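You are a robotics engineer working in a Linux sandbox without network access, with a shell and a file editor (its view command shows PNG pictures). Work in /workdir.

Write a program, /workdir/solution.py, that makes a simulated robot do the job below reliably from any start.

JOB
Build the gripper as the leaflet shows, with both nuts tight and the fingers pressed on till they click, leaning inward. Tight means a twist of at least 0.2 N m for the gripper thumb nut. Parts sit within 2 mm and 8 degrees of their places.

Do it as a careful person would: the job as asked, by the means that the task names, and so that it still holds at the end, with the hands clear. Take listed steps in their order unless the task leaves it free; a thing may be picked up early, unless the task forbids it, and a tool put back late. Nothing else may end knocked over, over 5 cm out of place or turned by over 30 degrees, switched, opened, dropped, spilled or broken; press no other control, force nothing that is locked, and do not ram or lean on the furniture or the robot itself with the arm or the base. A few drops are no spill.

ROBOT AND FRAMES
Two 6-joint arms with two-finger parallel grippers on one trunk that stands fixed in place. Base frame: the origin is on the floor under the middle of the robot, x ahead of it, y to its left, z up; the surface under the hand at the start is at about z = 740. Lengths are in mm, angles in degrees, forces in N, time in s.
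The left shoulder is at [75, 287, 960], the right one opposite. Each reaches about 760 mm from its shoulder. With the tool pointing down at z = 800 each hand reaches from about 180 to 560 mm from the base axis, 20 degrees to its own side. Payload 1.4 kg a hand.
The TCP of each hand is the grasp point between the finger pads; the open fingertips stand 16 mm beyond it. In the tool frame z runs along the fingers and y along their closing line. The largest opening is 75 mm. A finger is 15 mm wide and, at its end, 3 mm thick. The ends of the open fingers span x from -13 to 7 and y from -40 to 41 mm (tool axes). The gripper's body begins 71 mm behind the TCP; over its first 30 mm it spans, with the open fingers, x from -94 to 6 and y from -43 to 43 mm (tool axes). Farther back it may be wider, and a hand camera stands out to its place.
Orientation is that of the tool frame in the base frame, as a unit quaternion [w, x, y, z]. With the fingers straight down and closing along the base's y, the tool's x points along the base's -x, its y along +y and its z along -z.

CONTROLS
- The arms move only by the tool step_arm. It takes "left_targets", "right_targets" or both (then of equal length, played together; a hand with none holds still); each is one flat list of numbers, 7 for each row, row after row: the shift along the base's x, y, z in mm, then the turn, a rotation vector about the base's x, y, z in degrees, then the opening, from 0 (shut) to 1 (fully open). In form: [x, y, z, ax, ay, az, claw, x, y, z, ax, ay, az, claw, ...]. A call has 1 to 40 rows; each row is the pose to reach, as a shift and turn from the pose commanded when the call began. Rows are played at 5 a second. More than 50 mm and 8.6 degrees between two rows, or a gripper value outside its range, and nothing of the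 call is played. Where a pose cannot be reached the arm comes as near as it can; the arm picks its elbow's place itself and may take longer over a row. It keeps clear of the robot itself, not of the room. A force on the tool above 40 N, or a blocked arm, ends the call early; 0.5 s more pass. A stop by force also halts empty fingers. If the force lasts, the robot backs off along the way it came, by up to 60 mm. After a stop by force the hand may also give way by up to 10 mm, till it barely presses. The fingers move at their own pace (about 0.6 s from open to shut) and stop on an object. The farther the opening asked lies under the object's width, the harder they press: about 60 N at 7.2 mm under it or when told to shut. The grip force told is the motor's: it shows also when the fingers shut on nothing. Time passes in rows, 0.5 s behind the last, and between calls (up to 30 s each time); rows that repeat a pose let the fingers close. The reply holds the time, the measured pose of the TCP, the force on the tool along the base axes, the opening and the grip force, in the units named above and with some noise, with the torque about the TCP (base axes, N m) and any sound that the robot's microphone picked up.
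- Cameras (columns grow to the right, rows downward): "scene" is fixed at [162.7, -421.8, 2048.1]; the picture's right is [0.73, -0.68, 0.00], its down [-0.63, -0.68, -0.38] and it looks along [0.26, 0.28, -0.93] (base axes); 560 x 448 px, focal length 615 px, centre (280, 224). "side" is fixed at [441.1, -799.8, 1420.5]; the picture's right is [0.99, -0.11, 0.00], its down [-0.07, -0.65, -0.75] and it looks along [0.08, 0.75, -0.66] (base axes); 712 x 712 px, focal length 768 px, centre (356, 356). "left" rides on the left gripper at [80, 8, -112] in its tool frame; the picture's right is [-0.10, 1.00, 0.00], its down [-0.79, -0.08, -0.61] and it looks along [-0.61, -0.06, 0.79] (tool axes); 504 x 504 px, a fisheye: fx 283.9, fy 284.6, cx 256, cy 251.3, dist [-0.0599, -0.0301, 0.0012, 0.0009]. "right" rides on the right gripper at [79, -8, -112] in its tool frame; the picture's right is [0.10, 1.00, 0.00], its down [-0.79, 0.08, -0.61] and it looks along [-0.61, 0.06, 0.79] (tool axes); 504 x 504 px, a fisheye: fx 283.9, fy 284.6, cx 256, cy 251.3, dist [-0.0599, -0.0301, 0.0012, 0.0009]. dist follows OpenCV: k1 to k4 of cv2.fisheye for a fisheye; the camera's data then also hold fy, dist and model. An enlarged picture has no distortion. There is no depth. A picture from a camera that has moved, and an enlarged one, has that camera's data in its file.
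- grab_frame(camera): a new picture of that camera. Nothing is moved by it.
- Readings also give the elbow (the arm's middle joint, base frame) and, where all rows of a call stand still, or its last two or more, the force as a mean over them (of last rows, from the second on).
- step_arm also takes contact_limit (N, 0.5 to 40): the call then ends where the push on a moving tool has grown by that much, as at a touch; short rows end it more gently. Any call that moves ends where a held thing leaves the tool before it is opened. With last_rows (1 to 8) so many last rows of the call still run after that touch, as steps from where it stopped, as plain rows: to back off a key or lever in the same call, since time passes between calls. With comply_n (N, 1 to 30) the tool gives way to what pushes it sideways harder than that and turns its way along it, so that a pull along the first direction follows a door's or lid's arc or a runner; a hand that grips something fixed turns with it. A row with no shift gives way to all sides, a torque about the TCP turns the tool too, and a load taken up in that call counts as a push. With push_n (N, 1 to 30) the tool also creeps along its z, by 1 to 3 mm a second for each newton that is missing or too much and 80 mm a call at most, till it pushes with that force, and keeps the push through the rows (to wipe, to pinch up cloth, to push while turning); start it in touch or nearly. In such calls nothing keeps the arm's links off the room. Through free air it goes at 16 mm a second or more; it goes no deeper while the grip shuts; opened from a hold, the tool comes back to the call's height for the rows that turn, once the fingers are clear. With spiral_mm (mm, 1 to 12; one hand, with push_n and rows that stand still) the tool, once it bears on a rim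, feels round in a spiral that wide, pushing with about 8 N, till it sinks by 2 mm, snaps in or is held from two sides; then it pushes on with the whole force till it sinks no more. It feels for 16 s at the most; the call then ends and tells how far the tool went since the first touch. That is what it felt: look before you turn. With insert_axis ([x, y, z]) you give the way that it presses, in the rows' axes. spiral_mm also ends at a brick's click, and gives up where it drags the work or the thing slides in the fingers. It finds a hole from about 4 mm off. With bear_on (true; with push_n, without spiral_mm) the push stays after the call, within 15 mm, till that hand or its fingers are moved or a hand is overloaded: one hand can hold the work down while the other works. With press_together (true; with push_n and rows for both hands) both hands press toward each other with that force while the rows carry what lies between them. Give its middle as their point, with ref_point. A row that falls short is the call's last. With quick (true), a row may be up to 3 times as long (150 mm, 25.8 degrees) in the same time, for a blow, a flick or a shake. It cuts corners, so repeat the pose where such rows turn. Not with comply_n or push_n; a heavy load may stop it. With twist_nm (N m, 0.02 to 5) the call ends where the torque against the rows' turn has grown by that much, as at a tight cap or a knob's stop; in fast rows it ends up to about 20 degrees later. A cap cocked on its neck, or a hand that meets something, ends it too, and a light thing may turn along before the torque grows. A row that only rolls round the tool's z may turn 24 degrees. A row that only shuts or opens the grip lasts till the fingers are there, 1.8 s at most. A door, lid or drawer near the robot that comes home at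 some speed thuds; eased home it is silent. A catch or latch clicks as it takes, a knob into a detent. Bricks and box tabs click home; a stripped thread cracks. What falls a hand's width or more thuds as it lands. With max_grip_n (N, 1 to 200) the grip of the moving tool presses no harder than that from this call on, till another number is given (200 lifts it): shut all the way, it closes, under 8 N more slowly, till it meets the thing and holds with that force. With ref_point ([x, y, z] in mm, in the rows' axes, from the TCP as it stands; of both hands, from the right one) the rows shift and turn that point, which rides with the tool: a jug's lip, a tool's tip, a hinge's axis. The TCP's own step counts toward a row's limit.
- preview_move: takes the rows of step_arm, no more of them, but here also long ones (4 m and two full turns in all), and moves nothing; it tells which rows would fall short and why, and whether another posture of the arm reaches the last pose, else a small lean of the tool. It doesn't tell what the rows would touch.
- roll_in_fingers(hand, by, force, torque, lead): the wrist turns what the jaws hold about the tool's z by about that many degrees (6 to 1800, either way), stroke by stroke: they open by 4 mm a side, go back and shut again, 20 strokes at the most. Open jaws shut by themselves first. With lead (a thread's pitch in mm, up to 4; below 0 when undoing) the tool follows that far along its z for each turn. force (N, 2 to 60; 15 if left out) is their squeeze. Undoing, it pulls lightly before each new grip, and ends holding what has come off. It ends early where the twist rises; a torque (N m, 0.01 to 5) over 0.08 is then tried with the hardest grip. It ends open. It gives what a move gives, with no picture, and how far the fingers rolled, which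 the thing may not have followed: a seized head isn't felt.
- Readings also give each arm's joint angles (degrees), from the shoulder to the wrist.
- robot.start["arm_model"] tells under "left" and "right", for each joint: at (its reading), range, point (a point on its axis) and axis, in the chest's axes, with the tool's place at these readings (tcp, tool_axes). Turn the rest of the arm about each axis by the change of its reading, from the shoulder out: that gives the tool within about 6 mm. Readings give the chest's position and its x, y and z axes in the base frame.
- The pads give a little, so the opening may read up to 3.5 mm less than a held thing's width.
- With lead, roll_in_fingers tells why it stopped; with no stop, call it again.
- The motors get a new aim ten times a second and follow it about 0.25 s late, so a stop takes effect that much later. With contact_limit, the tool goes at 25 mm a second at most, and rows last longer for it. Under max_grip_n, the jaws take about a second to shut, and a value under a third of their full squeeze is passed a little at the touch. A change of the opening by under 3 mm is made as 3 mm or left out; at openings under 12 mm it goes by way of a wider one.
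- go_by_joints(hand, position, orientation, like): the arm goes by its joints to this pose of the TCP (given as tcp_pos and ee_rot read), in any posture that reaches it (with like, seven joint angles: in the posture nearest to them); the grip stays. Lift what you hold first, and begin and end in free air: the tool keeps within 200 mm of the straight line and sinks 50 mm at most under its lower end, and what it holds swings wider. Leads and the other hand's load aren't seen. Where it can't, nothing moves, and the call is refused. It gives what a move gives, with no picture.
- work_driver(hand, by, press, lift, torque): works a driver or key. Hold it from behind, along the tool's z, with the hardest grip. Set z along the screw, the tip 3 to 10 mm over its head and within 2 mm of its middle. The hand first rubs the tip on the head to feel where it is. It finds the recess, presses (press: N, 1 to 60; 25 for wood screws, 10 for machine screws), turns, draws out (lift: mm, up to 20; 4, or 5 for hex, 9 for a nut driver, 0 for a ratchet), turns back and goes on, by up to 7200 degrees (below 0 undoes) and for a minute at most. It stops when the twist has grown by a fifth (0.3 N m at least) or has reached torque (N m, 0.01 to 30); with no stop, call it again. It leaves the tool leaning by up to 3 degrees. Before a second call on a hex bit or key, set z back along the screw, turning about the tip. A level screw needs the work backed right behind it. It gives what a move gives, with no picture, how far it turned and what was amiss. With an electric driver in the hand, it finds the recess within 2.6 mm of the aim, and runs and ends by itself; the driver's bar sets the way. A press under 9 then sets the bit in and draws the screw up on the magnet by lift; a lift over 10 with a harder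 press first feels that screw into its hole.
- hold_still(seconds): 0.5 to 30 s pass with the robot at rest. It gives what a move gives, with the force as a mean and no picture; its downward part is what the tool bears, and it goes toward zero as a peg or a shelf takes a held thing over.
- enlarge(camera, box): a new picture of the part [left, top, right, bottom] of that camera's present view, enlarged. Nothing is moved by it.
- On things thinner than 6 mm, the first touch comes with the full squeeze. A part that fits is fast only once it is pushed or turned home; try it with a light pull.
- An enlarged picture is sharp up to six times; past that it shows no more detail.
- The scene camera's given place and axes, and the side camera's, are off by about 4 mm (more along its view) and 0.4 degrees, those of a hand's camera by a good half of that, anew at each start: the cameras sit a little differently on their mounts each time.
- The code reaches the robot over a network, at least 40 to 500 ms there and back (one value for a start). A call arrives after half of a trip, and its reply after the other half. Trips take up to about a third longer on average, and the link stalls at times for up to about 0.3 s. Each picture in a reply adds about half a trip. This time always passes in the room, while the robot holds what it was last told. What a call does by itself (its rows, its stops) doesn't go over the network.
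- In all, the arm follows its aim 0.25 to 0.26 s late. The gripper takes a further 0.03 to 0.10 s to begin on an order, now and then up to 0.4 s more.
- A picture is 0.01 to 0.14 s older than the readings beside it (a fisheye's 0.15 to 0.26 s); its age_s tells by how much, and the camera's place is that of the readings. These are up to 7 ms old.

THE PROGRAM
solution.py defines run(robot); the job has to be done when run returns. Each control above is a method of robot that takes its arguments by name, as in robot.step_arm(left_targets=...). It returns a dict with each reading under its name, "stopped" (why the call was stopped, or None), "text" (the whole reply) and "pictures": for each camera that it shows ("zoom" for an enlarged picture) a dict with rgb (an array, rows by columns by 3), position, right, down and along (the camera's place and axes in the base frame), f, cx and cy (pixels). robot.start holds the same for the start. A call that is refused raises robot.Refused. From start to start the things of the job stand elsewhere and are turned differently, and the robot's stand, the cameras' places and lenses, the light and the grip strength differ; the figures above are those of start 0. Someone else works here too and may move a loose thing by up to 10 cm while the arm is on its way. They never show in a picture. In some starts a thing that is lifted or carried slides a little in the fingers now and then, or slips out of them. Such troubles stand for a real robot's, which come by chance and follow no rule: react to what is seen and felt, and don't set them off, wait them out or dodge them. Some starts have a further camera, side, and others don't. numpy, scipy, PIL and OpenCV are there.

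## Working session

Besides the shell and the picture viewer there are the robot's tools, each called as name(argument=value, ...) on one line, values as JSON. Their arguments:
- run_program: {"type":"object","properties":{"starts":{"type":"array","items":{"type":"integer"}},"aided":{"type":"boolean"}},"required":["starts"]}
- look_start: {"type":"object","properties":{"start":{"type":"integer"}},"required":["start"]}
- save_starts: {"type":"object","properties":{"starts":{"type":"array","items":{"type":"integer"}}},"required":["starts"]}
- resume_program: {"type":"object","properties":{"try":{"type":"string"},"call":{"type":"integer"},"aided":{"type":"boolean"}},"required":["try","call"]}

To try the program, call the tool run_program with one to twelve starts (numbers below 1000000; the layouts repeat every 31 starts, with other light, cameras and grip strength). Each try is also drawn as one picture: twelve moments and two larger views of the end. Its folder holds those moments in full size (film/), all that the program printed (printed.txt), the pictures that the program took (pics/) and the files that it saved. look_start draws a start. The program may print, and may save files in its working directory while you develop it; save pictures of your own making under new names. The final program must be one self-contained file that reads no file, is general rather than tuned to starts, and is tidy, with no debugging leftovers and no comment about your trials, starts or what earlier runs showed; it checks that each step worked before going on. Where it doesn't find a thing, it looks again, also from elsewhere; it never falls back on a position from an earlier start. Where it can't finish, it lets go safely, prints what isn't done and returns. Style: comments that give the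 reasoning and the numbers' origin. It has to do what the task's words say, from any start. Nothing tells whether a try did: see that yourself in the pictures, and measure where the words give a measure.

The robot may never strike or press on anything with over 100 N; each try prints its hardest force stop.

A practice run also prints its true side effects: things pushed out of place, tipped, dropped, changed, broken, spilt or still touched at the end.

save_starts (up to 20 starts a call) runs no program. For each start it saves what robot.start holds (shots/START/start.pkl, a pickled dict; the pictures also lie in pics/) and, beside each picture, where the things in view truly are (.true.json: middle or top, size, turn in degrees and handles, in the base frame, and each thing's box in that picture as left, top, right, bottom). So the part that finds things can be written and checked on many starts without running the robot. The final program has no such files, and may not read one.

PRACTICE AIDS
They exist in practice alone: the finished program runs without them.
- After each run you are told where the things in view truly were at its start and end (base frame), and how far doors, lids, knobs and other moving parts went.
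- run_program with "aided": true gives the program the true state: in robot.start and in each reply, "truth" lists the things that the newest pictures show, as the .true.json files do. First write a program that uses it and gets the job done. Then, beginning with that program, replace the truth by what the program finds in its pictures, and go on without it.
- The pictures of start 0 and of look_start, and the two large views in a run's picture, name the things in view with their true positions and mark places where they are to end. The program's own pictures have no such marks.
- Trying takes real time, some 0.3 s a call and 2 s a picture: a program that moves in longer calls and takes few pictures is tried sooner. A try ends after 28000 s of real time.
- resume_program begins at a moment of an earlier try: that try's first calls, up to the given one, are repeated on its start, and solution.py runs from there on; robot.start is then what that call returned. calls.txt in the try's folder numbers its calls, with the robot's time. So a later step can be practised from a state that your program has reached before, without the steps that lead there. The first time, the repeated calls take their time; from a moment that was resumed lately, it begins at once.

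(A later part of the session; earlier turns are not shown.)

```bash
cd /workdir; cat src/g_arm.py src/h_grasp.py
```

```text
from f_belief import *
# ---------------------------------------------------------------------------------------------
# An arm: where its tool truly is, and how to get it to a true pose in spite of soft joints
# ---------------------------------------------------------------------------------------------
class Trouble(Exception):
    """A step went wrong and has to be begun anew."""


class Slipped(Trouble):
    pass


class Stopped(Trouble):
    pass


def take_picture(robot, camera, box=None):
    if box is None:
        return Picture(robot.grab_frame(camera=camera)["pictures"][camera])
    return Picture(robot.enlarge(camera=camera, box=[float(round(v)) for v in box])["pictures"]["zoom"])


class Onlooker:
    """A camera that is fixed in the room."""

    def __init__(self, robot, name, belief):
        self.robot, self.name, self.lens = robot, name, Picture(robot.start["pictures"][name])
        self.camera = Frame(belief, None, self.lens.told, doubts(4, 4, 8, 0.4, 0.4, 0.4))

    def shoot(self, box=None):
        return take_picture(self.robot, self.name, box)

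    def zoom(self, points):
        size = self.lens.size
        pixels = self.lens.project(apply(inv(self.camera.pose), points))
        half = size / 2 * np.clip((np.ptp(pixels, axis=0) / size).max(), 1 / 6, 1)
        middle = np.clip((pixels.min(0) + pixels.max(0)) / 2, half, size - half)
        return self.shoot(np.r_[middle - half, middle + half])


WANDER = 0.04         # degrees: what the model of the flaws leaves unexplained in a joint
PLAY = 0.15           # degrees: the usual backlash to either side
ROW_MM, ROW_DEGREES = 30.0, 7.0      # well within what a row may take
# The robot keeps its hands off its stand. As preview_move tells, that acts like a block that ends
# at this x and z, and like these balls round the hand: x, y, z in the tool frame, and radius.
STAND_X, STAND_Z = 174.0, 857.0
PARK_RADIUS = 230.0
HAND_BALLS = np.array([[-44, 0, -80, 58], [0, 0, 0, 28], [85, 0, -120, 10], [-44, 0, -165, 23]])


class Arm:
    def __init__(self, robot, hand, belief):
        self.robot, self.hand, self.belief = robot, hand, belief
        self.chain = Chain(robot.start, hand)
        self.side = 1 if hand == "left" else -1
        # The flaws, sized from camera views in many postures: each link is off by a millimetre or
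        # two, each joint's zero by some degrees, and each joint sags under load and has backlash.
        links = [block_diag(doubts(1.3, 1.3, 1.3), doubts(0.3, 0.3, 0.3) + 3 ** 2 * np.outer(a, a))
                 for a in self.chain.axes]
        self.span = belief.add(block_diag(*links, doubts(1, 1, 1, 0.3, 0.3, 0.3),
                                          doubts(0.01, 0.1, 0.1, 0.4, 0.4, 0.4), doubts(*[PLAY] * 6)))
        self.wander = belief.add(doubts(*[WANDER] * 6))
        self.lens = Picture(robot.start["pictures"][hand])
        self.mount = inv(self.chain.tool) @ self.lens.told
        self.camera = Frame(belief, self, self.mount, doubts(2.5, 2.5, 3, 0.3, 0.3, 0.3))
        self.q, self.aim = self.chain.at.copy(), self.chain.at.copy()
        self.slack = np.zeros(6)      # where each joint lies in its backlash, from -1 to 1
        self.width = self.opening = min(robot.start[hand + "_width"], MOST_OPENING)
        self.held_width, self.load = None, 0.0
        self.shyness = 20.0           # mm kept from the stand: the readings are off by that much
        self.reply, self.heard = robot.start, []
        self.set_park(0.0)

    def set_park(self, aside):
        """It waits over the mat, with the hand so many mm to the outside of its shoulder."""
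        turn = rot(Z * self.side * np.degrees(np.arcsin(aside / PARK_RADIUS)))
        self.parked = pose(self.chain.shoulder * [1, 1, 0] + turn @ [PARK_RADIUS, 0, 990], turn @ rot(Y * 180))

    # ----- where the tool truly is

    def torques(self, q):
        """Gravity's torque on each joint in N m, from a rough guess of the links' masses in kg."""
        links = self.chain.links(q)
        at = [link[:3, 3] / 1000 for link in links]
        masses = [(1, (at[1] + at[2]) / 2, 1.5), (2, (at[2] + at[3]) / 2, 1.0), (3, at[4], 0.5),
                  (4, at[5], 0.4), (5, apply(links[6], [-44, 0, -90]) / 1000, 0.8), (5, at[6], self.load)]
        moments = np.array([sum(kg * (where - at[j]) for last, where, kg in masses if last >= j)
                            for j in range(6)])
        axes = np.array([link[:3, :3] @ axis for link, axis in zip(links, self.chain.axes)])
        return np.sum(np.cross(moments, -9.81 * Z) * axes, 1)

    def links(self, q):
        flaws = self.belief.mean[self.span].reshape(9, 6)
        extra = flaws[7] * self.torques(q) + flaws[8] * self.slack + self.belief.mean[self.wander]
        return self.chain.links(q + extra, flaws[:7])

    @property
    def pose(self):
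        return self.links(self.q)[-1]

    def rates(self, at):
        links, back = self.links(self.q), inv(at)
        joints = self.chain.jacobian(links, at)
        out = np.zeros((6, len(self.belief.mean)))
        out[:, self.span] = np.hstack([carried(back @ link) for link in links]
                                      + [joints * self.torques(self.q), joints * self.slack])
        out[:, self.wander] = joints
        return out

    @property
    def offsets(self):
        """By how many degrees the joints truly stand beyond their readings."""
        return self.chain.inverse(self.pose)[0] - self.q

    def joints_for(self, tool):
        """The readings at which the tool is truly at that pose, or as near as the arm gets."""
        q = self.chain.inverse(tool)[0] - self.offsets
        low, high = (self.chain.limits + [1.5, -1.5]).T
        low[2] = 21      # the elbow is straight at 14 degrees
        for _ in range(4):
            q = np.clip(q, low, high)
            links = self.links(q)
            weights = np.array([1, 1, 1, 4, 4, 4.0])
            rates = self.chain.jacobian(links, links[-1]) * weights[:, None]
            miss = gap(np.eye(4), inv(links[-1]) @ tool) * weights
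            q = q + np.linalg.solve(rates.T @ rates + 0.001 * np.eye(6), rates.T @ miss)
        return np.clip(q, low, high)

    def strain(self, tools, offsets=None):
        """A cost for tool poses near the stand or the end of a joint or of the reach; inf beyond."""
        q, bend = self.chain.inverse(tools)
        offsets = self.offsets if offsets is None else offsets
        q, bend = q - offsets, np.minimum(bend, bend - offsets[2])
        room = np.minimum(q - self.chain.limits[:, 0], self.chain.limits[:, 1] - q).min(-1)
        balls = tools[..., ::2, :3] @ HAND_BALLS[:, :3].T + tools[..., ::2, 3:] - [[STAND_X], [STAND_Z]]
        spare = (np.linalg.norm(np.maximum(balls, 0), axis=-2) - HAND_BALLS[:, 3]).min(-1) - self.shyness
        cost = (np.maximum(34 - bend, 0) + np.maximum(14 - room, 0) + np.maximum(20 - spare, 0)) / 3
        # Folded up tighter than 135 degrees, the hand nears the arm's own base.
        # A hand with its wrist takes up some 105 mm to all sides of its TCP.
        apart = np.linalg.norm(tools[..., :2, 3] - self.other.parked[:2, 3], axis=-1)
        return np.where((bend > 16) & (bend < 135) & (room > 5) & (spare > 0) & (apart > 230), cost, np.inf)

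    def take_joints(self, q):
        change = q - self.q
        self.q = q
        self.slack = np.clip(self.slack - change / PLAY, -1, 1)
        kept = np.exp(-np.abs(change) / 6 - norm(change) / 30)
        self.belief.fade(self.wander, kept, doubts(*WANDER * np.sqrt(1 - kept ** 2)))

    def read(self, reply):
        """The joint angles come rounded to 0.1 degree; the TCP's reading makes them finer."""
        self.reply, self.width = reply, reply[self.hand + "_width"]
        self.heard += [line for line in reply["text"].splitlines() if line.startswith("heard")]
        w, x, y, z = reply[self.hand + "_ee_rot"]
        told = pose(reply[self.hand + "_tcp_pos"], Rotation.from_quat([x, y, z, w]).as_matrix())
        q = np.array(reply[self.hand + "_joint angles"], float)[JOINTS]
        links = self.chain.links(q)
        weights = 1 / np.array([0.08, 0.08, 0.08, 0.05, 0.05, 0.05])
        rates = self.chain.jacobian(links, links[-1]) * weights[:, None]
        miss = gap(np.eye(4), inv(links[-1]) @ told) * weights
        self.take_joints(q + np.linalg.solve(rates.T @ rates + np.eye(6) / 0.04 ** 2, rates.T @ miss))

    @property
    def force(self):
        return np.array(self.reply[self.hand + "_wrist_force"])

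    @property
    def twist(self):
        """The torque on the tool about the upright."""
        return self.reply[self.hand + "_wrist_torque"][2]

    def shoot(self, box=None):
        picture = take_picture(self.robot, self.hand, box)
        q, bend = self.chain.inverse(picture.told @ inv(self.mount))
        if bend > 20:
            self.take_joints(q)
        return picture

    def zoom(self, points):
        """A picture that is filled by these points of the room. From row 345 down the camera sees
        only its own hand, and near its rim the lens gives no enlargement."""
        size = self.lens.size
        pixels = np.clip(self.lens.project(apply(inv(self.camera.pose), points)), 60, (size[0] - 60, 345))
        half = np.clip(np.ptp(pixels, axis=0).max() / 2 + 14, 42, 190)
        middle = np.clip((pixels.min(0) + pixels.max(0)) / 2, half + 40, size - half - 40)
        return self.shoot(np.r_[middle - half, middle + half])

    # ----- moving

    def play(self, aims, opening=None, pace=1.0, rest=0, **options):
        """Leads the joints' aim through these, in rows as long as pace allows, and rests some rows."""
        if opening is not None:
            self.opening = float(np.clip(opening, 0, MOST_OPENING))
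        path = [self.aim]
        for aim in aims:
            start = path[-1]
            tools = [self.chain.forward(start + (aim - start) * s) for s in (0, 0.25, 0.5, 0.75, 1)]
            longest = max(max(norm(g[:3]) / ROW_MM, norm(g[3:]) / ROW_DEGREES)
                          for g in map(gap, tools, tools[1:]))
            count = max(1, int(np.ceil(4 * longest / pace)))
            path += [start + (aim - start) * (k + 1) / count for k in range(count)]
        path = path[1:] + path[-1:] * rest
        if pace > 1:
            options["quick"] = True
        for first in range(0, len(path), 40):
            rows, origin = path[first:first + 40], self.chain.forward(self.aim)
            targets = [float(v) for q in rows
                       for v in (*gap(origin, self.chain.forward(q)), self.opening / MOST_OPENING)]
            self.read(self.robot.step_arm(**{self.hand + "_targets": targets}, **options))
            is_short = "out of reach" in self.reply["text"]
            self.aim = self.q.copy() if self.reply["stopped"] or is_short else rows[-1]
            # The pads give by up to 3.5 mm.
            if self.held_width and self.width < max(self.held_width - 5, self.held_width / 4):
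                raise Slipped("it slipped out of the fingers")
            if self.reply["stopped"]:
                raise Stopped(f"the {self.hand} arm was stopped: {self.reply['stopped']}")
            if is_short:
                self.shyness += 10
                raise Trouble(f"the {self.hand} arm doesn't reach there")

    def follow(self, tools, **options):
        """Moves the aim as the tool would have to move, which keeps the lead that the joints'
        friction takes up."""
        self.play([self.aim + self.joints_for(tool) - self.q for tool in tools], **options)

    def glide(self, tool, **options):
        """To a true pose along a straight line."""
        start = self.pose
        way = gap(start, tool)
        count = int(np.ceil(max(norm(way[:3]) / 12, norm(way[3:]) / 5, 1)))
        self.follow([moved(start, way * (k + 1) / count) for k in range(count)], **options)

    def miss(self, tool, way=Z):
        """What is left to a pose: how far down against that way, and the rest. Turns under 0.3
        degrees are let be: the wrist sticks that much."""
        miss = gap(self.pose, tool)
        left = -miss[2] / way[2]
        return left, np.r_[miss[:3] + left * way, miss[3:] - np.clip(miss[3:], -0.3, 0.3)]

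    def nudge(self, down, aside, way=Z):
        """One short step of the aim. Returns how far the tool went down."""
        here = self.pose
        self.follow([moved(here, aside * [0.6, 0.6, 0.6, 0.4, 0.4, 0.4] - np.r_[down * way, 0, 0, 0])])
        return here[2, 3] - self.pose[2, 3]

    def approach(self, tool, within, way=Z):
        """Down through free air to a pose, steering by the readings. It never turns back, for at
        each turn the joints stick over some 10 mm of aim; and it keeps higher while it is off."""
        idle, pressed = 0, 0.0
        for _ in range(30):
            left, aside = self.miss(tool, way)
            off = max(norm(aside[:3]), 0.7 * norm(aside[3:]))
            if left < 1.0 and (off < within or idle >= 5 and off < within + 1.5):
                return
            if pressed > 24 or idle > 12:
                break
            idle += left < 1.0
            down = np.clip(min(0.5 * left + 0.6, left - 0.5 * (off - within)), 0, 8)
            pressed = max(0.0, pressed + down - 2.5 * max(self.nudge(down, aside, way), 0))
        self.ease(pressed)
        raise Trouble(f"something is in the {self.hand} hand's way")

    def lower(self, tool, patience, step=1.5, play=0.0, way=Z):
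        """Goes down to a pose in short steps, or till the tool bears on something. It doesn't steer
        against misses smaller than play.

        Force readings drown in the joints' friction, so a touch is told by the aim running ahead
        by patience mm (about 1 N each). Returns by how much it did, or 0 if the pose was reached."""
        pressed = 0.0
        while pressed < patience:
            left, aside = self.miss(tool, way)
            if left < 0.3:
                return 0.0
            aside[:3] *= max(0.0, 1 - play / max(norm(aside[:3]), 1e-9))
            down = min(step, max(1.5, 0.5 * left), left + 0.4)
            pressed = max(0.0, pressed + down - 2.5 * max(self.nudge(down, aside, way), -0.1))
        return pressed

    def ease(self, pressed, keep=0.0):
        """Takes back the push that lower has left."""
        if pressed > keep:
            self.follow([shifted(self.pose, Z * (pressed - keep))])
        return min(pressed, keep)

    def relax(self, lead):
        """Gives the joints' aim this lead over their readings."""
        self.play([self.q + lead])

    def circle(self, radius, twist=0.0):
        """Leads the aim once round a level circle and back, rocking it about the upright."""
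        here = self.pose
        sizes = [0.6] + [1.0] * 9 + [0.6, 0.0]
        angles = np.radians(45 * np.arange(len(sizes)))
        self.follow([moved(here, size * np.r_[radius * np.cos(a), radius * np.sin(a), 0, 0, 0,
                                              twist * np.sin(1.5 * a)]) for size, a in zip(sizes, angles)])

    def open(self, opening):
        self.held_width, self.load = None, 0.0
        self.play([self.aim], opening, rest=1, max_grip_n=200)

    def shut(self, force):
        self.play([self.aim], 0, rest=2, max_grip_n=force)


from g_arm import *
# ---------------------------------------------------------------------------------------------
# How each part can be held, how it can lie, and which of its poses look and fit alike
# ---------------------------------------------------------------------------------------------
MAT_Z = 740.0
LEANS = (0, 4, -4, 7, -7, 10, -10)


def turns(count, flip=False):
    about_z = [level(0, 0, 0, 360 * k / count) for k in range(count)]
    return about_z + [p @ pose(Z * flip, rot(X * 180)) for p in about_z if flip]


class Kind:
    """A kind of part. Each hold is (point between two faces, closing axis, width, depths that the
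    jaws' ends may reach beyond that point, leans of the closing axis, cost). force is the grip in N,
    tilt the most that the tool may be off the upright when the part is built in. The lesser holds
    are off its middle or weak, and only serve to move it."""

    def __init__(self, name, alike, weight_at, force, tilt, holds, lesser=(), mass=0.0):
        self.name, self.shape, self.alike, self.mass = name, SHAPES[name], np.array(alike), mass
        self.weight_at, self.force, self.tilt = np.array(weight_at, float), force, tilt
        self.holds, self.firm = holds + list(lesser), len(holds)
        self.is_round = len(alike) >= 16
        self._grasps = self._rests = None

    @property
    def grasps(self):
        """Tool poses in the part's frame, with their widths, costs, pinched points, firmness, and
        for each the two grasps that come 10 degrees further round (itself where there is none)."""
        if self._grasps is None:
            found, numbers = [], {}
            for hold, (point, axis, width, depths, leans, cost) in enumerate(self.holds):
                first = -Z if abs(axis @ Z) < 0.5 else X
                for side, depth, lean, step in product((1, -1), depths, leans, range(36)):
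                    along = rot(axis * 10 * step) @ first
                    turn = np.c_[np.cross(side * axis, along), side * axis, along]
                    straight = pose(point - turn @ [PAD_X, 0, JAW_END - depth], turn)
                    # With a lean, the higher jaw still has to reach that depth.
                    deeper = width / 2 * abs(np.tan(np.radians(lean)))
                    tool = turned(straight, turn[:, 0] * lean, np.array(point, float))
                    tool = shifted(tool, tool[:3, 2] * deeper)
                    if clearance(hand_shapes(straight, width + 7), [(self.shape, np.eye(4))], 2) >= 1.5:
                        numbers[hold, side, depth, lean, step] = len(found)
                        found.append((tool, width, cost + abs(lean) / 2 + depths.index(depth),
                                      (point, axis), hold < self.firm))
            beside = [[numbers.get((*key[:4], (key[4] + by) % 36), number) for by in (-1, 1)]
                      for key, number in numbers.items()]
            self._grasps = [np.array(column, float) for column in zip(*found)] + [np.array(beside)]
        return self._grasps

    @property
    def rests(self):
        """The poses in which it lies still on z = 0, with its weight over the origin; upright first."""
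        if self._rests is None:
            corners, self._rests = self.shape.corners, []
            downs = [-Z, Z] + ([X] if self.is_round else list(Solid(corners).normals))
            for down in downs:
                lie = Rotation.align_vectors([-Z], [down])[0].as_matrix()
                points = (corners - self.weight_at) @ lie.T
                foot = points[points[:, 2] < points[:, 2].min() + 0.05, :2]
                rolls = self.is_round and down is X
                if not rolls and (np.linalg.matrix_rank(foot - foot[0], 0.1) < 2
                                  or ConvexHull(foot).equations[:, 2].max() > 0.12 * points[:, 2].min()):
                    continue
                known = [(rest @ self.alike)[:, 2, :3] for rest in self._rests]
                if not any((ups @ lie[2]).max() > 0.999 for ups in known):
                    self._rests.append(pose(-lie @ self.weight_at - Z * points[:, 2].min(), lie))
        return self._rests


BETWEEN_TEETH = rot(Z * 11.25) @ Y
KINDS = {kind.name: kind for kind in (
    Kind("body", turns(1), (0, 0, 22), 60, 35,
         [((0, 0, 26), Y, 58, (9, 5), LEANS, 0)], mass=0.85),
    Kind("servo", turns(1), (0, 0, 18), 30, 20,
         [((0, 0, 31), Y, 20, (3.5,), (0,), 0), ((0, 0, 31), X, 40, (3.5,), (0,), 3)],
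         [((0, 0, 19), Y, 20, (5,), (0,), 2), ((0, 0, 19), X, 40, (5,), (0,), 3)]),
    Kind("spacer", turns(24, 12), (0, 0, 6), 25, 20,
         [((0, 0, 6), Y, 16, (3.5, 2), (0,), 0)]),
    Kind("frame", turns(2), (0, 0, 7), 40, 20,
         [((0, 0, 10), Y, 58, (6, 2), LEANS, 0)],
         [((0, y, 13), Y, 6.6, (4.5,), LEANS, 2) for y in (-25.7, 25.7)]),
    Kind("pinion", turns(16, 10), (0, 0, 5), 25, 20,
         [((0, 0, 5), BETWEEN_TEETH, 26.5, (2.5, 1), (0,), 0)]),
    Kind("slider", turns(1), (-13, 10, 8), 30, 20,
         [((0, 0, 25), Y, 12, (4.5,), (0,), 0), ((0, 0, 25), X, 10.8, (4.5,), (0,), 0)],
         [((0, 7, 5), Y, 30, (2.5,), (0,), 4), ((-22, 18, 5), Z, 10, (2,), (0,), 4)]),
    Kind("cover", turns(2), (0, 0, 2.9), 40, 10,
         [((0, 0, 2.9), Y, 58, (1.6,), LEANS, 0)],
         [((x, y, 2.9), Y, 21.5, (4, 1.6), LEANS, 2) for x in (-26.8, 26.8) for y in (-18.25, 18.25)]),
    Kind("nut", turns(24), (0, 0, 8), 30, 1,
         [((0, 0, 9), Y, 25.3, (4.5,), (0,), 0)]),
    Kind("finger", turns(1), (-3, 0, 22), 50, 20,
         [((-5, 0, 28), Y, 20, (8,), (0,), 0)],
         [((-8, 0, 47), X, 6, (8, 4.5), (0,), 1), ((0, 0, 10), X, 18, (5,), (0,), 3)]),
    Kind("tip", turns(2), (0, 0, 14), 20, 20,
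         [((0, 0, 16), Y, 21, (8, 4), (0,), 0), ((0, 0, 16), X, 13, (8, 4), (0,), 3)]),
)}
```

```bash
cd /workdir; cat src/i_scene.py src/j_plan.py src/l_find.py
```

```text
from h_grasp import *
# ---------------------------------------------------------------------------------------------
# The things on the table, and how they are measured with a camera
# ---------------------------------------------------------------------------------------------
TRAY_FLOOR = 4.0
RIM = Shape([box(-120, 120, -125, 125, 0, 12)], [box(-116, 116, -121, 121, -1, 13)], pitch=4)
# Room kept free round the leaflet, which leans back 30 degrees behind the trays, and the robot's stand.
KEEP_OUT = [(Shape([Solid([[x, y, z] for x, z in ((688, 740), (900, 740), (900, 1105))
                           for y in (-600, 600)])], pitch=60), np.eye(4)),
            (Shape([box(-100, STAND_X, -600, 600, 700, STAND_Z)], pitch=60), np.eye(4))]


class NotSeen(Trouble):
    pass


class Thing(Frame):
    """A part or a tray. Its parent is None (it lies loose), an arm, or the body it is built into."""

    def __init__(self, belief, name, place, doubt):
        super().__init__(belief, None, place, doubt)
        self.name, self.shape, self.kind = name, SHAPES[name], KINDS.get(name)
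        # Blur and shading shift its outline by some 0.2 mm, alike in picture after picture. So it
        # looks nearer or farther than it is by a share, which is an unknown too.
        self.swell_doubt = doubts(0.2 / self.shape.half.mean())
        self.swell = belief.add(self.swell_doubt)

    def hand_over(self, *arguments):
        super().hand_over(*arguments)
        self.belief.fade(self.swell, 0.6, (1 - 0.6 ** 2) * self.swell_doubt)

    def sliding(self, mm, degrees):
        """The doubt of a thing that lies flat: it may be shifted and turned, but not tipped."""
        is_spinning = self.kind and self.kind.is_round and self.name != "pinion"
        axes = carried(pose(turn=self.pose[:3, :3].T))
        doubt = axes @ doubts(mm, mm, 0.05, 0.05, 0.05, degrees) @ axes.T
        return doubt * np.outer(*[[1, 1, 1, 1, 1, 0.001 if is_spinning else 1]] * 2) + 1e-6 * np.eye(6)

    def lay(self, place, mm, degrees):
        self.put(None, place, np.eye(6))
        self.put(None, place, self.sliding(mm, degrees))


class Scene:
    def __init__(self, robot):
        self.robot, self.belief = robot, Belief()
        self.arms = [Arm(robot, hand, self.belief) for hand in ("left", "right")]
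        self.arms[0].other, self.arms[1].other = self.arms[::-1]
        self.onlookers = [Onlooker(robot, name, self.belief)
                          for name in ("scene", "side") if name in robot.start["pictures"]]
        self.things, self.trays, self.fixtures = [], [], list(KEEP_OUT)

    def add(self, name, place, mm, degrees):
        thing = Thing(self.belief, name, place, np.eye(6))
        thing.lay(place, mm, degrees)
        (self.trays if name == "tray" else self.things).append(thing)
        return thing

    def children(self, parent):
        return [thing for thing in self.things if thing.parent is parent]

    def floor(self, point):
        """The height of what a loose thing lies on there."""
        for tray in self.trays:
            if np.all(np.abs(apply(inv(tray.pose), point)[:2]) < tray.shape.half[:2]):
                return MAT_Z + TRAY_FLOOR
        return MAT_Z

    def obstacles(self, *but):
        return ([(thing.shape, thing.pose) for thing in self.things if thing not in but]
                + [(RIM, tray.pose) for tray in self.trays] + self.fixtures)

    def relation(self, camera, thing):
        """The pose in which the thing's middle seems to lie in the camera's frame, and its rates."""
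        at = thing.pose @ pose(thing.shape.middle)
        where, rates = inv(camera.pose) @ at, thing.rates(at) - camera.rates(at)
        rates[:3, thing.swell] = (where[:3, 3] @ where[:3, :3])[:, None]
        return shifted(where, where[:3, 3] * self.belief.mean[thing.swell]), rates

    def measure(self, camera, pictures, thing, company=(), stray=None, least=0.3, loose=0.0):
        """Fits a thing, with others that keep their places to it within loose mm, and learns from
        that. stray is the doubt of a jump that it may have made. Returns the fit, or None."""
        where, rates = self.relation(camera, thing)
        to_middle = inv(thing.pose @ pose(thing.shape.middle))
        parts = [(t.shape, to_middle @ t.pose) for t in (thing, *company)]
        screens = [(t.shape, t.pose) for t in self.things if t is not thing and t not in company]
        if camera.parent:
            screens += hand_shapes(camera.parent.pose, camera.parent.width)[:-1]
        screens = [(shape, where @ to_middle @ place) for shape, place in screens]
        # The shapes are true to about 0.12 mm, which a small thing turns into much doubt about its
        # distance and its angles.
        error = 0.12 + loose
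        size = max(norm(apply(place, shape.middle)) + shape.radius for shape, place in parts)
        view = unit(inv(where)[:3, 3])
        noise = block_diag(error ** 2 * (np.eye(3) + np.outer(view, view) * (norm(where[:3, 3]) / size / 2) ** 2),
                           np.degrees(error / size) ** 2 * np.eye(3))
        doubt = rates @ self.belief.cov @ rates.T + noise
        fit = locate(pictures, where, parts, screens, doubt, np.zeros(3))
        jumped = False
        if stray is not None:
            wider = doubt + rates[:, thing.span] @ stray @ rates[:, thing.span].T
            other = locate(pictures, where, parts, screens, wider, np.zeros(3))
            jumped = other.quality > fit.quality + 0.03 + 3 / max(other.count, 1)
            fit = other if jumped else fit
        if fit.quality < least or fit.count < 12:
            return None
        if jumped:
            thing.blur(stray)
        self.belief.learn(lambda: self.relation(camera, thing), noise, fit)
        return fit

    def calibrate_mount(self, arm):
        """Finds how the hand's camera sits, from the open jaws in its picture."""
        tool = Frame(self.belief, arm, np.eye(4), 1e-9 * np.eye(6))
        tool.shape, tool.swell = Shape([box(-1, 1, -1, 1, -1, 1)]), self.belief.add(doubts(0.002))
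        jaws = hand_shapes(np.eye(4), arm.width)[:2]
        ends = apply(arm.pose, [[0, y * (arm.width / 2 + 8), z] for y in (-1, 1) for z in (16, -35)])
        pictures = [arm.zoom(ends)]
        where, rates = self.relation(arm.camera, tool)
        noise = doubts(0.15, 0.1, 0.15, 0.1, 0.1, 0.1)
        screens = [(Shape([box(-94, 10, -62, 62, -250, -48)], pitch=60), where)]
        fit = locate(pictures, where, jaws, screens, rates @ self.belief.cov @ rates.T + noise, np.zeros(3))
        if fit.quality > 0.3:
            self.belief.learn(lambda: self.relation(arm.camera, tool), noise, fit)
        return fit


from i_scene import *
# ---------------------------------------------------------------------------------------------
# Planning: which hand takes a part how, and where it is put down on the way if it has to be
# regripped, turned over or passed to the other hand
# ---------------------------------------------------------------------------------------------
TRANSFER_COST = 12.0      # in the units of Arm.strain
SPOTS = [(x, side * y) for side in (1, -1) for x, y in ((340, 190), (310, 280), (345, 350))] \
    + [(450, 0)]
HAND_CORNERS = np.vstack([apply(place, shape.corners) for shape, place in hand_shapes(np.eye(4), 0)])
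ON_JAW = np.arange(len(HAND_CORNERS)) < len(HAND_CORNERS) - len(PALM.corners) - len(CAMERA_ARM.corners)


def lowest(tools, openings):
    """The height of the hand's lowest corner, and of its lowest corner behind the jaws' ends."""
    up = tools[..., 2, :3]
    heights = up @ HAND_CORNERS.T - np.abs(up[..., 1:2]) * np.asarray(openings)[..., None] / 2 * ON_JAW
    heights = heights + tools[..., 2, 3:]
    return heights.min(-1), heights[..., HAND_CORNERS[:, 2] < -40].min(-1)


def tilt_of(tools):
    return np.degrees(np.arccos(np.clip(-tools[..., 2, 2], -1, 1)))


def way_out(tool):
    """Up, as nearly as the jaws can go without rubbing on what lies between them."""
    return unit(Z - tool[:3, 1] * tool[2, 1])


def posture_costs(arm, tools, widths, floor, rise, most_tilt=62):
    """What it costs to grip at these tool poses and to rise from there; inf where it can't be done."""
    costs = np.full(tools.shape[:-2], np.inf)
    ends, backs = lowest(tools, np.minimum(widths + 8, MOST_OPENING))
    tilts = tilt_of(tools)
    fine = (ends > floor + 0.9) & (backs > floor + 5) & (tilts < most_tilt + 0.5)
    raised = tools[fine]
    raised[:, 2, 3] += rise
    offsets = arm.offsets
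    costs[fine] = (np.maximum(arm.strain(tools[fine], offsets), arm.strain(raised, offsets))
                   + tilts[fine] / 15 + np.maximum(floor + 2.2 - ends[fine], 0)
                   + np.maximum(floor + 12 - backs[fine], 0) / 3)
    return costs


def best_opening(tool, width, obstacles):
    """The opening that leaves the most room to both the part and its neighbours, and that room."""
    margins = [min(margin, (MOST_OPENING - width) / 2) for margin in (8, 5.5, 3.5, 2.5)]
    room, margin = -np.inf, None
    for trial in margins:
        if min(trial, 6) > room:
            left = min(trial, clearance(hand_shapes(tool, width + 2 * trial), obstacles, 6))
            room, margin = max((room, margin), (left, trial), key=lambda pair: pair[0])
    return width + 2 * margin, room


def crowding(tool, width, obstacles):
    room = best_opening(tool, width, obstacles)[1]
    return np.inf if room < 0.8 else 1.5 * max(4.5 - room, 0) + 4 * max(2 - room, 0)


class Transfer:
    """One pick and place. alike is the turn that makes the thing's pose the one meant here; goal
    is the number of the goal that is reached, or None if the thing is only laid down, at place."""

    def __init__(self, arm, alike, grasp, width, pinch, goal, place, cost):
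        self.arm, self.alike, self.grasp, self.width = arm, alike, grasp, width
        self.pinch, self.axis = pinch
        self.goal, self.place, self.cost = goal, place, cost


def waypoints(scene, thing, finishing):
    """For each arm and grasp: the least cost of going on by way of a free spot on the mat, and the
    pose in which the part is then let go. finishing is the cost of going straight to the goal."""
    kind = thing.kind
    grasps, widths, costs, _, _, beside = kind.grasps
    others = scene.obstacles(thing)
    room = Shape([cylinder(0, 0, 2 * max(kind.shape.radius, 45) + 20, 0, 60)], pitch=10)
    spots = [p for p in SPOTS if clearance([(room, level(*p, MAT_Z))], others, 1) > 0]
    # A round part on its side might roll away, so it is only ever stood on an end.
    rests = [rest for rest in kind.rests if not kind.is_round or abs(rest[2, 2]) > 0.9]
    places = np.array([level(*spot, MAT_Z, yaw) @ rest
                       for spot in spots for rest in rests for yaw in range(0, 360, 15)])
    tools = places[:, None] @ grasps
    taking = np.array([posture_costs(arm, tools, widths, MAT_Z, 30) for arm in scene.arms])
    # Where the jaws reach under the part, it is let go up to 5 mm over the mat.
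    drops = np.clip(MAT_Z + 2.2 - lowest(tools, np.minimum(widths + 8, MOST_OPENING))[0], 0, 5)
    tools[..., 2, 3] += drops
    laying = np.array([posture_costs(arm, tools, widths, MAT_Z, 30) for arm in scene.arms]) + drops
    # A part that is let go 10 degrees off its rest drops onto it; some can't be turned over otherwise.
    choices = np.c_[np.arange(len(grasps)), beside]
    onward = np.full(finishing.shape, np.inf)
    for _ in range(3):
        rest_of_way = (taking + (costs + np.minimum(finishing, onward))[:, None]).min((0, 2))
        total = laying + rest_of_way[:, None] + TRANSFER_COST
        tipped = total.min(1)[:, choices] + [0, 8, 8]
        onward = tipped.min(2)
    used = choices[np.arange(len(grasps)), tipped.argmin(2)]
    where = np.take_along_axis(total.argmin(1), used, 1)
    return onward, tools[where, used] @ np.linalg.inv(grasps)


def plan(scene, thing, goals, rise):
    """The first transfer of the cheapest way to one of the goals, which are entered from rise mm
    above. None if there is no way."""
    kind, arms = thing.kind, scene.arms
    grasps, widths, costs, pinches, firm, _ = kind.grasps
    others = scene.obstacles(thing)
    picks, puts = (thing.pose @ kind.alike)[:, None] @ grasps, np.array(goals)[:, None] @ grasps
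    floor = scene.floor(apply(thing.pose, thing.shape.middle))
    picking = np.array([posture_costs(arm, picks, widths, floor, 25) for arm in arms]) + costs
    putting = np.array([posture_costs(arm, puts, widths, MAT_Z, rise + 15, kind.tilt) for arm in arms])
    putting += np.where(firm, tilt_of(puts) / 8, np.inf)
    known = {}

    def checked(costs_of_arms, tools, which, grasp):
        """Adds the cost of nearness to other things, which takes time, and so only when asked."""
        key = (id(tools), which, grasp)
        if key in known:
            return True
        known[key] = crowding(tools[which, grasp], widths[grasp], others)
        costs_of_arms[:, which, grasp] += known[key]
        return False

    def cheapest(onward):
        while True:
            total = picking.min(1) + np.minimum(putting.min(1), onward)
            arm, grasp = np.unravel_index(total.argmin(), total.shape)
            if not np.isfinite(total[arm, grasp]):
                return None
            source, goal = picking[arm, :, grasp].argmin(), putting[arm, :, grasp].argmin()
            if putting[arm, goal, grasp] > onward[arm, grasp]:
                goal = None
            if checked(picking, picks, source, grasp) and (goal is None or checked(putting, puts, goal, grasp)):
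                return total[arm, grasp], arm, source, grasp, goal

    best, places = cheapest(np.full((2, len(grasps)), np.inf)), None
    if best is None or best[0] > TRANSFER_COST + 4:
        for arm, goal, grasp in np.argwhere(putting < putting.min() + 8)[:400]:
            checked(putting, puts, goal, grasp)
        onward, places = waypoints(scene, thing, putting.min(1))
        best = cheapest(onward)
    if best is None:
        return None
    cost, arm, source, grasp, goal = best
    return Transfer(arms[arm], kind.alike[source], grasps[grasp], widths[grasp], pinches[grasp], goal,
                    places[arm, grasp] if goal is None else goals[goal], cost)


def within_reach(arm, tool):
    """The pose, drawn toward the shoulder as far as the elbow needs."""
    for _ in range(30):
        if arm.chain.inverse(tool)[1] - max(arm.offsets[2], 0) > 17:
            break
        tool = shifted(tool, 5 * unit((arm.chain.shoulder - tool[:3, 3]) * [1, 1, 0]))
    return tool


def travel(scene, arm, tool, opening=None, pace=1.0):
    """From free air to free air: up no higher than needed, so that a part that slips falls gently,
    over by the joints, and down."""
    held = scene.children(arm)
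    load = [(thing.shape, thing.local) for thing in held]
    obstacles = scene.obstacles(*held)
    tops = [apply(place, shape.corners)[:, 2].max() for shape, place in obstacles]
    width = max(arm.width, opening or 0)

    def room(at, enough):
        shapes = hand_shapes(at, width) + [(shape, at @ place) for shape, place in load]
        low = min(apply(place, shape.corners)[:, 2].min() for shape, place in shapes)
        near = [obstacle for obstacle, top in zip(obstacles, tops) if top > low - enough]
        return min(low - MAT_Z - TRAY_FLOOR, clearance(shapes, near, enough))

    start = arm.pose
    lower, upper = sorted((start[2, 3], tool[2, 3]))
    for height in (lower, *(upper + 20 * np.arange(10))):
        ends = [within_reach(arm, shifted(p, Z * max(height - p[2, 3], 0))) for p in (start, tool)]
        first, last = (arm.joints_for(p) for p in ends)
        count = int(max(norm(gap(*ends)[:3]) / 12, np.abs(last - first).max() / 5)) + 2
        # At speed the tool strays some 8 mm from its path; near the ends it is slow and may have
        # less room.
        shares = sorted(np.linspace(0, 1, count + 1)[1:-1], key=lambda s: abs(s - 0.5))
        needs = [min(16, 7 + 3 * count * min(s, 1 - s)) for s in shares]
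        if all(room(arm.links(first + (last - first) * s)[-1], need) >= need for s, need in zip(shares, needs)):
            break
    goal = arm.joints_for(tool)
    easing = [first + (last - first) * s for s in (0.5 / count, 1 - 0.5 / count)]
    # A heavy load hangs some 25 mm under the aim, so the aim keeps its lead.
    lead = (arm.aim - arm.q) * (arm.load > 0)
    arm.play(lead + [first, first, *easing, last, last, (last + goal) / 2, goal], opening, pace, rest=1)


from k_skill import *
# ---------------------------------------------------------------------------------------------
# Finding things anew: by their colours and outlines in a view of the table from above, and then
# by their edges
# ---------------------------------------------------------------------------------------------
class TopView:
    """Pictures of one camera, thrown onto the table's plane. Rows run along x, columns along y."""

    def __init__(self, camera, pictures, low, high, pitch):
        self.eye, self.low, self.pitch = camera[:3, 3], np.array(low, float), pitch
        cells = np.stack(np.meshgrid(*(np.arange(n) for n in (high - self.low) / pitch), indexing="ij"), -1)
        self.points = self.point(cells)
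        self.rgb, self.seen = np.zeros(self.points.shape, np.float32), np.zeros(cells.shape[:2], bool)
        ahead = apply(inv(camera), self.points)
        for picture in pictures:
            pixels = picture.project(ahead)
            shown = picture.shows(pixels, 0) & (ahead[..., 2] > 20)
            smooth = cv2.GaussianBlur(picture.rgb.astype(np.float32), (0, 0), 0.7)
            self.rgb[shown] = cv2.remap(smooth, pixels.astype(np.float32), None, cv2.INTER_LINEAR)[shown]
            self.seen |= shown
        # The mat is green; all else here is grey or has at least as much red as green, or is blue.
        r, g, b = np.moveaxis(self.rgb + 1, -1, 0)
        self.is_mat = self.seen & (g - r > 0.08 * (r + g + b)) & (b < 1.3 * g)

    def point(self, cell):
        flat = self.low + self.pitch * np.asarray(cell, float)
        return np.concatenate([flat, np.full(flat.shape[:-1] + (1,), MAT_Z + TRAY_FLOOR)], -1)

    def cells(self, points):
        """Where points of the room show."""
        flat = self.eye[:2] + (points[:, :2] - self.eye[:2]) * (
            (self.eye[2] - MAT_Z - TRAY_FLOOR) / (self.eye[2] - points[:, 2:]))
        return (flat - self.low) / self.pitch


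def guess_trays(onlooker, picture):
    """The two places where a tray's outline is best filled with something else and ringed by mat."""
    view = TopView(onlooker.camera.pose, [picture], (250, -800), (850, 800), 4.0)
    other = (view.seen * (1 - 2.0 * view.is_mat)).astype(np.float32)
    offsets = np.stack(np.meshgrid(*[np.arange(-38, 39) * view.pitch] * 2, indexing="ij"), -1)
    yaws, scores = np.arange(-99, -80, 3.0), []
    for yaw in yaws:
        outside = (np.abs(offsets @ rot(Z * yaw)[:2, :2]) - SHAPES["tray"].half[:2]).max(-1)
        pattern = np.where(np.abs(outside) < 14, -np.sign(outside), 0.2 * (outside < 0))
        scores.append(cv2.filter2D(other, -1, pattern.astype(np.float32), borderType=cv2.BORDER_CONSTANT))
    # The trays stand on the mat between the robot's stand and the leaflet.
    scores, places = np.array(scores) - 1e4 * (np.abs(view.points[..., 0] - 500) > 130), []
    for _ in range(2):
        k, *cell = np.unravel_index(scores.argmax(), scores.shape)
        places.append(level(*view.point(cell)[:2], MAT_Z, yaws[k]))
        scores[:, np.linalg.norm(view.points - view.point(cell), axis=-1) < 400] = -1e5
    return sorted(places, key=lambda place: -place[1, 3])
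```

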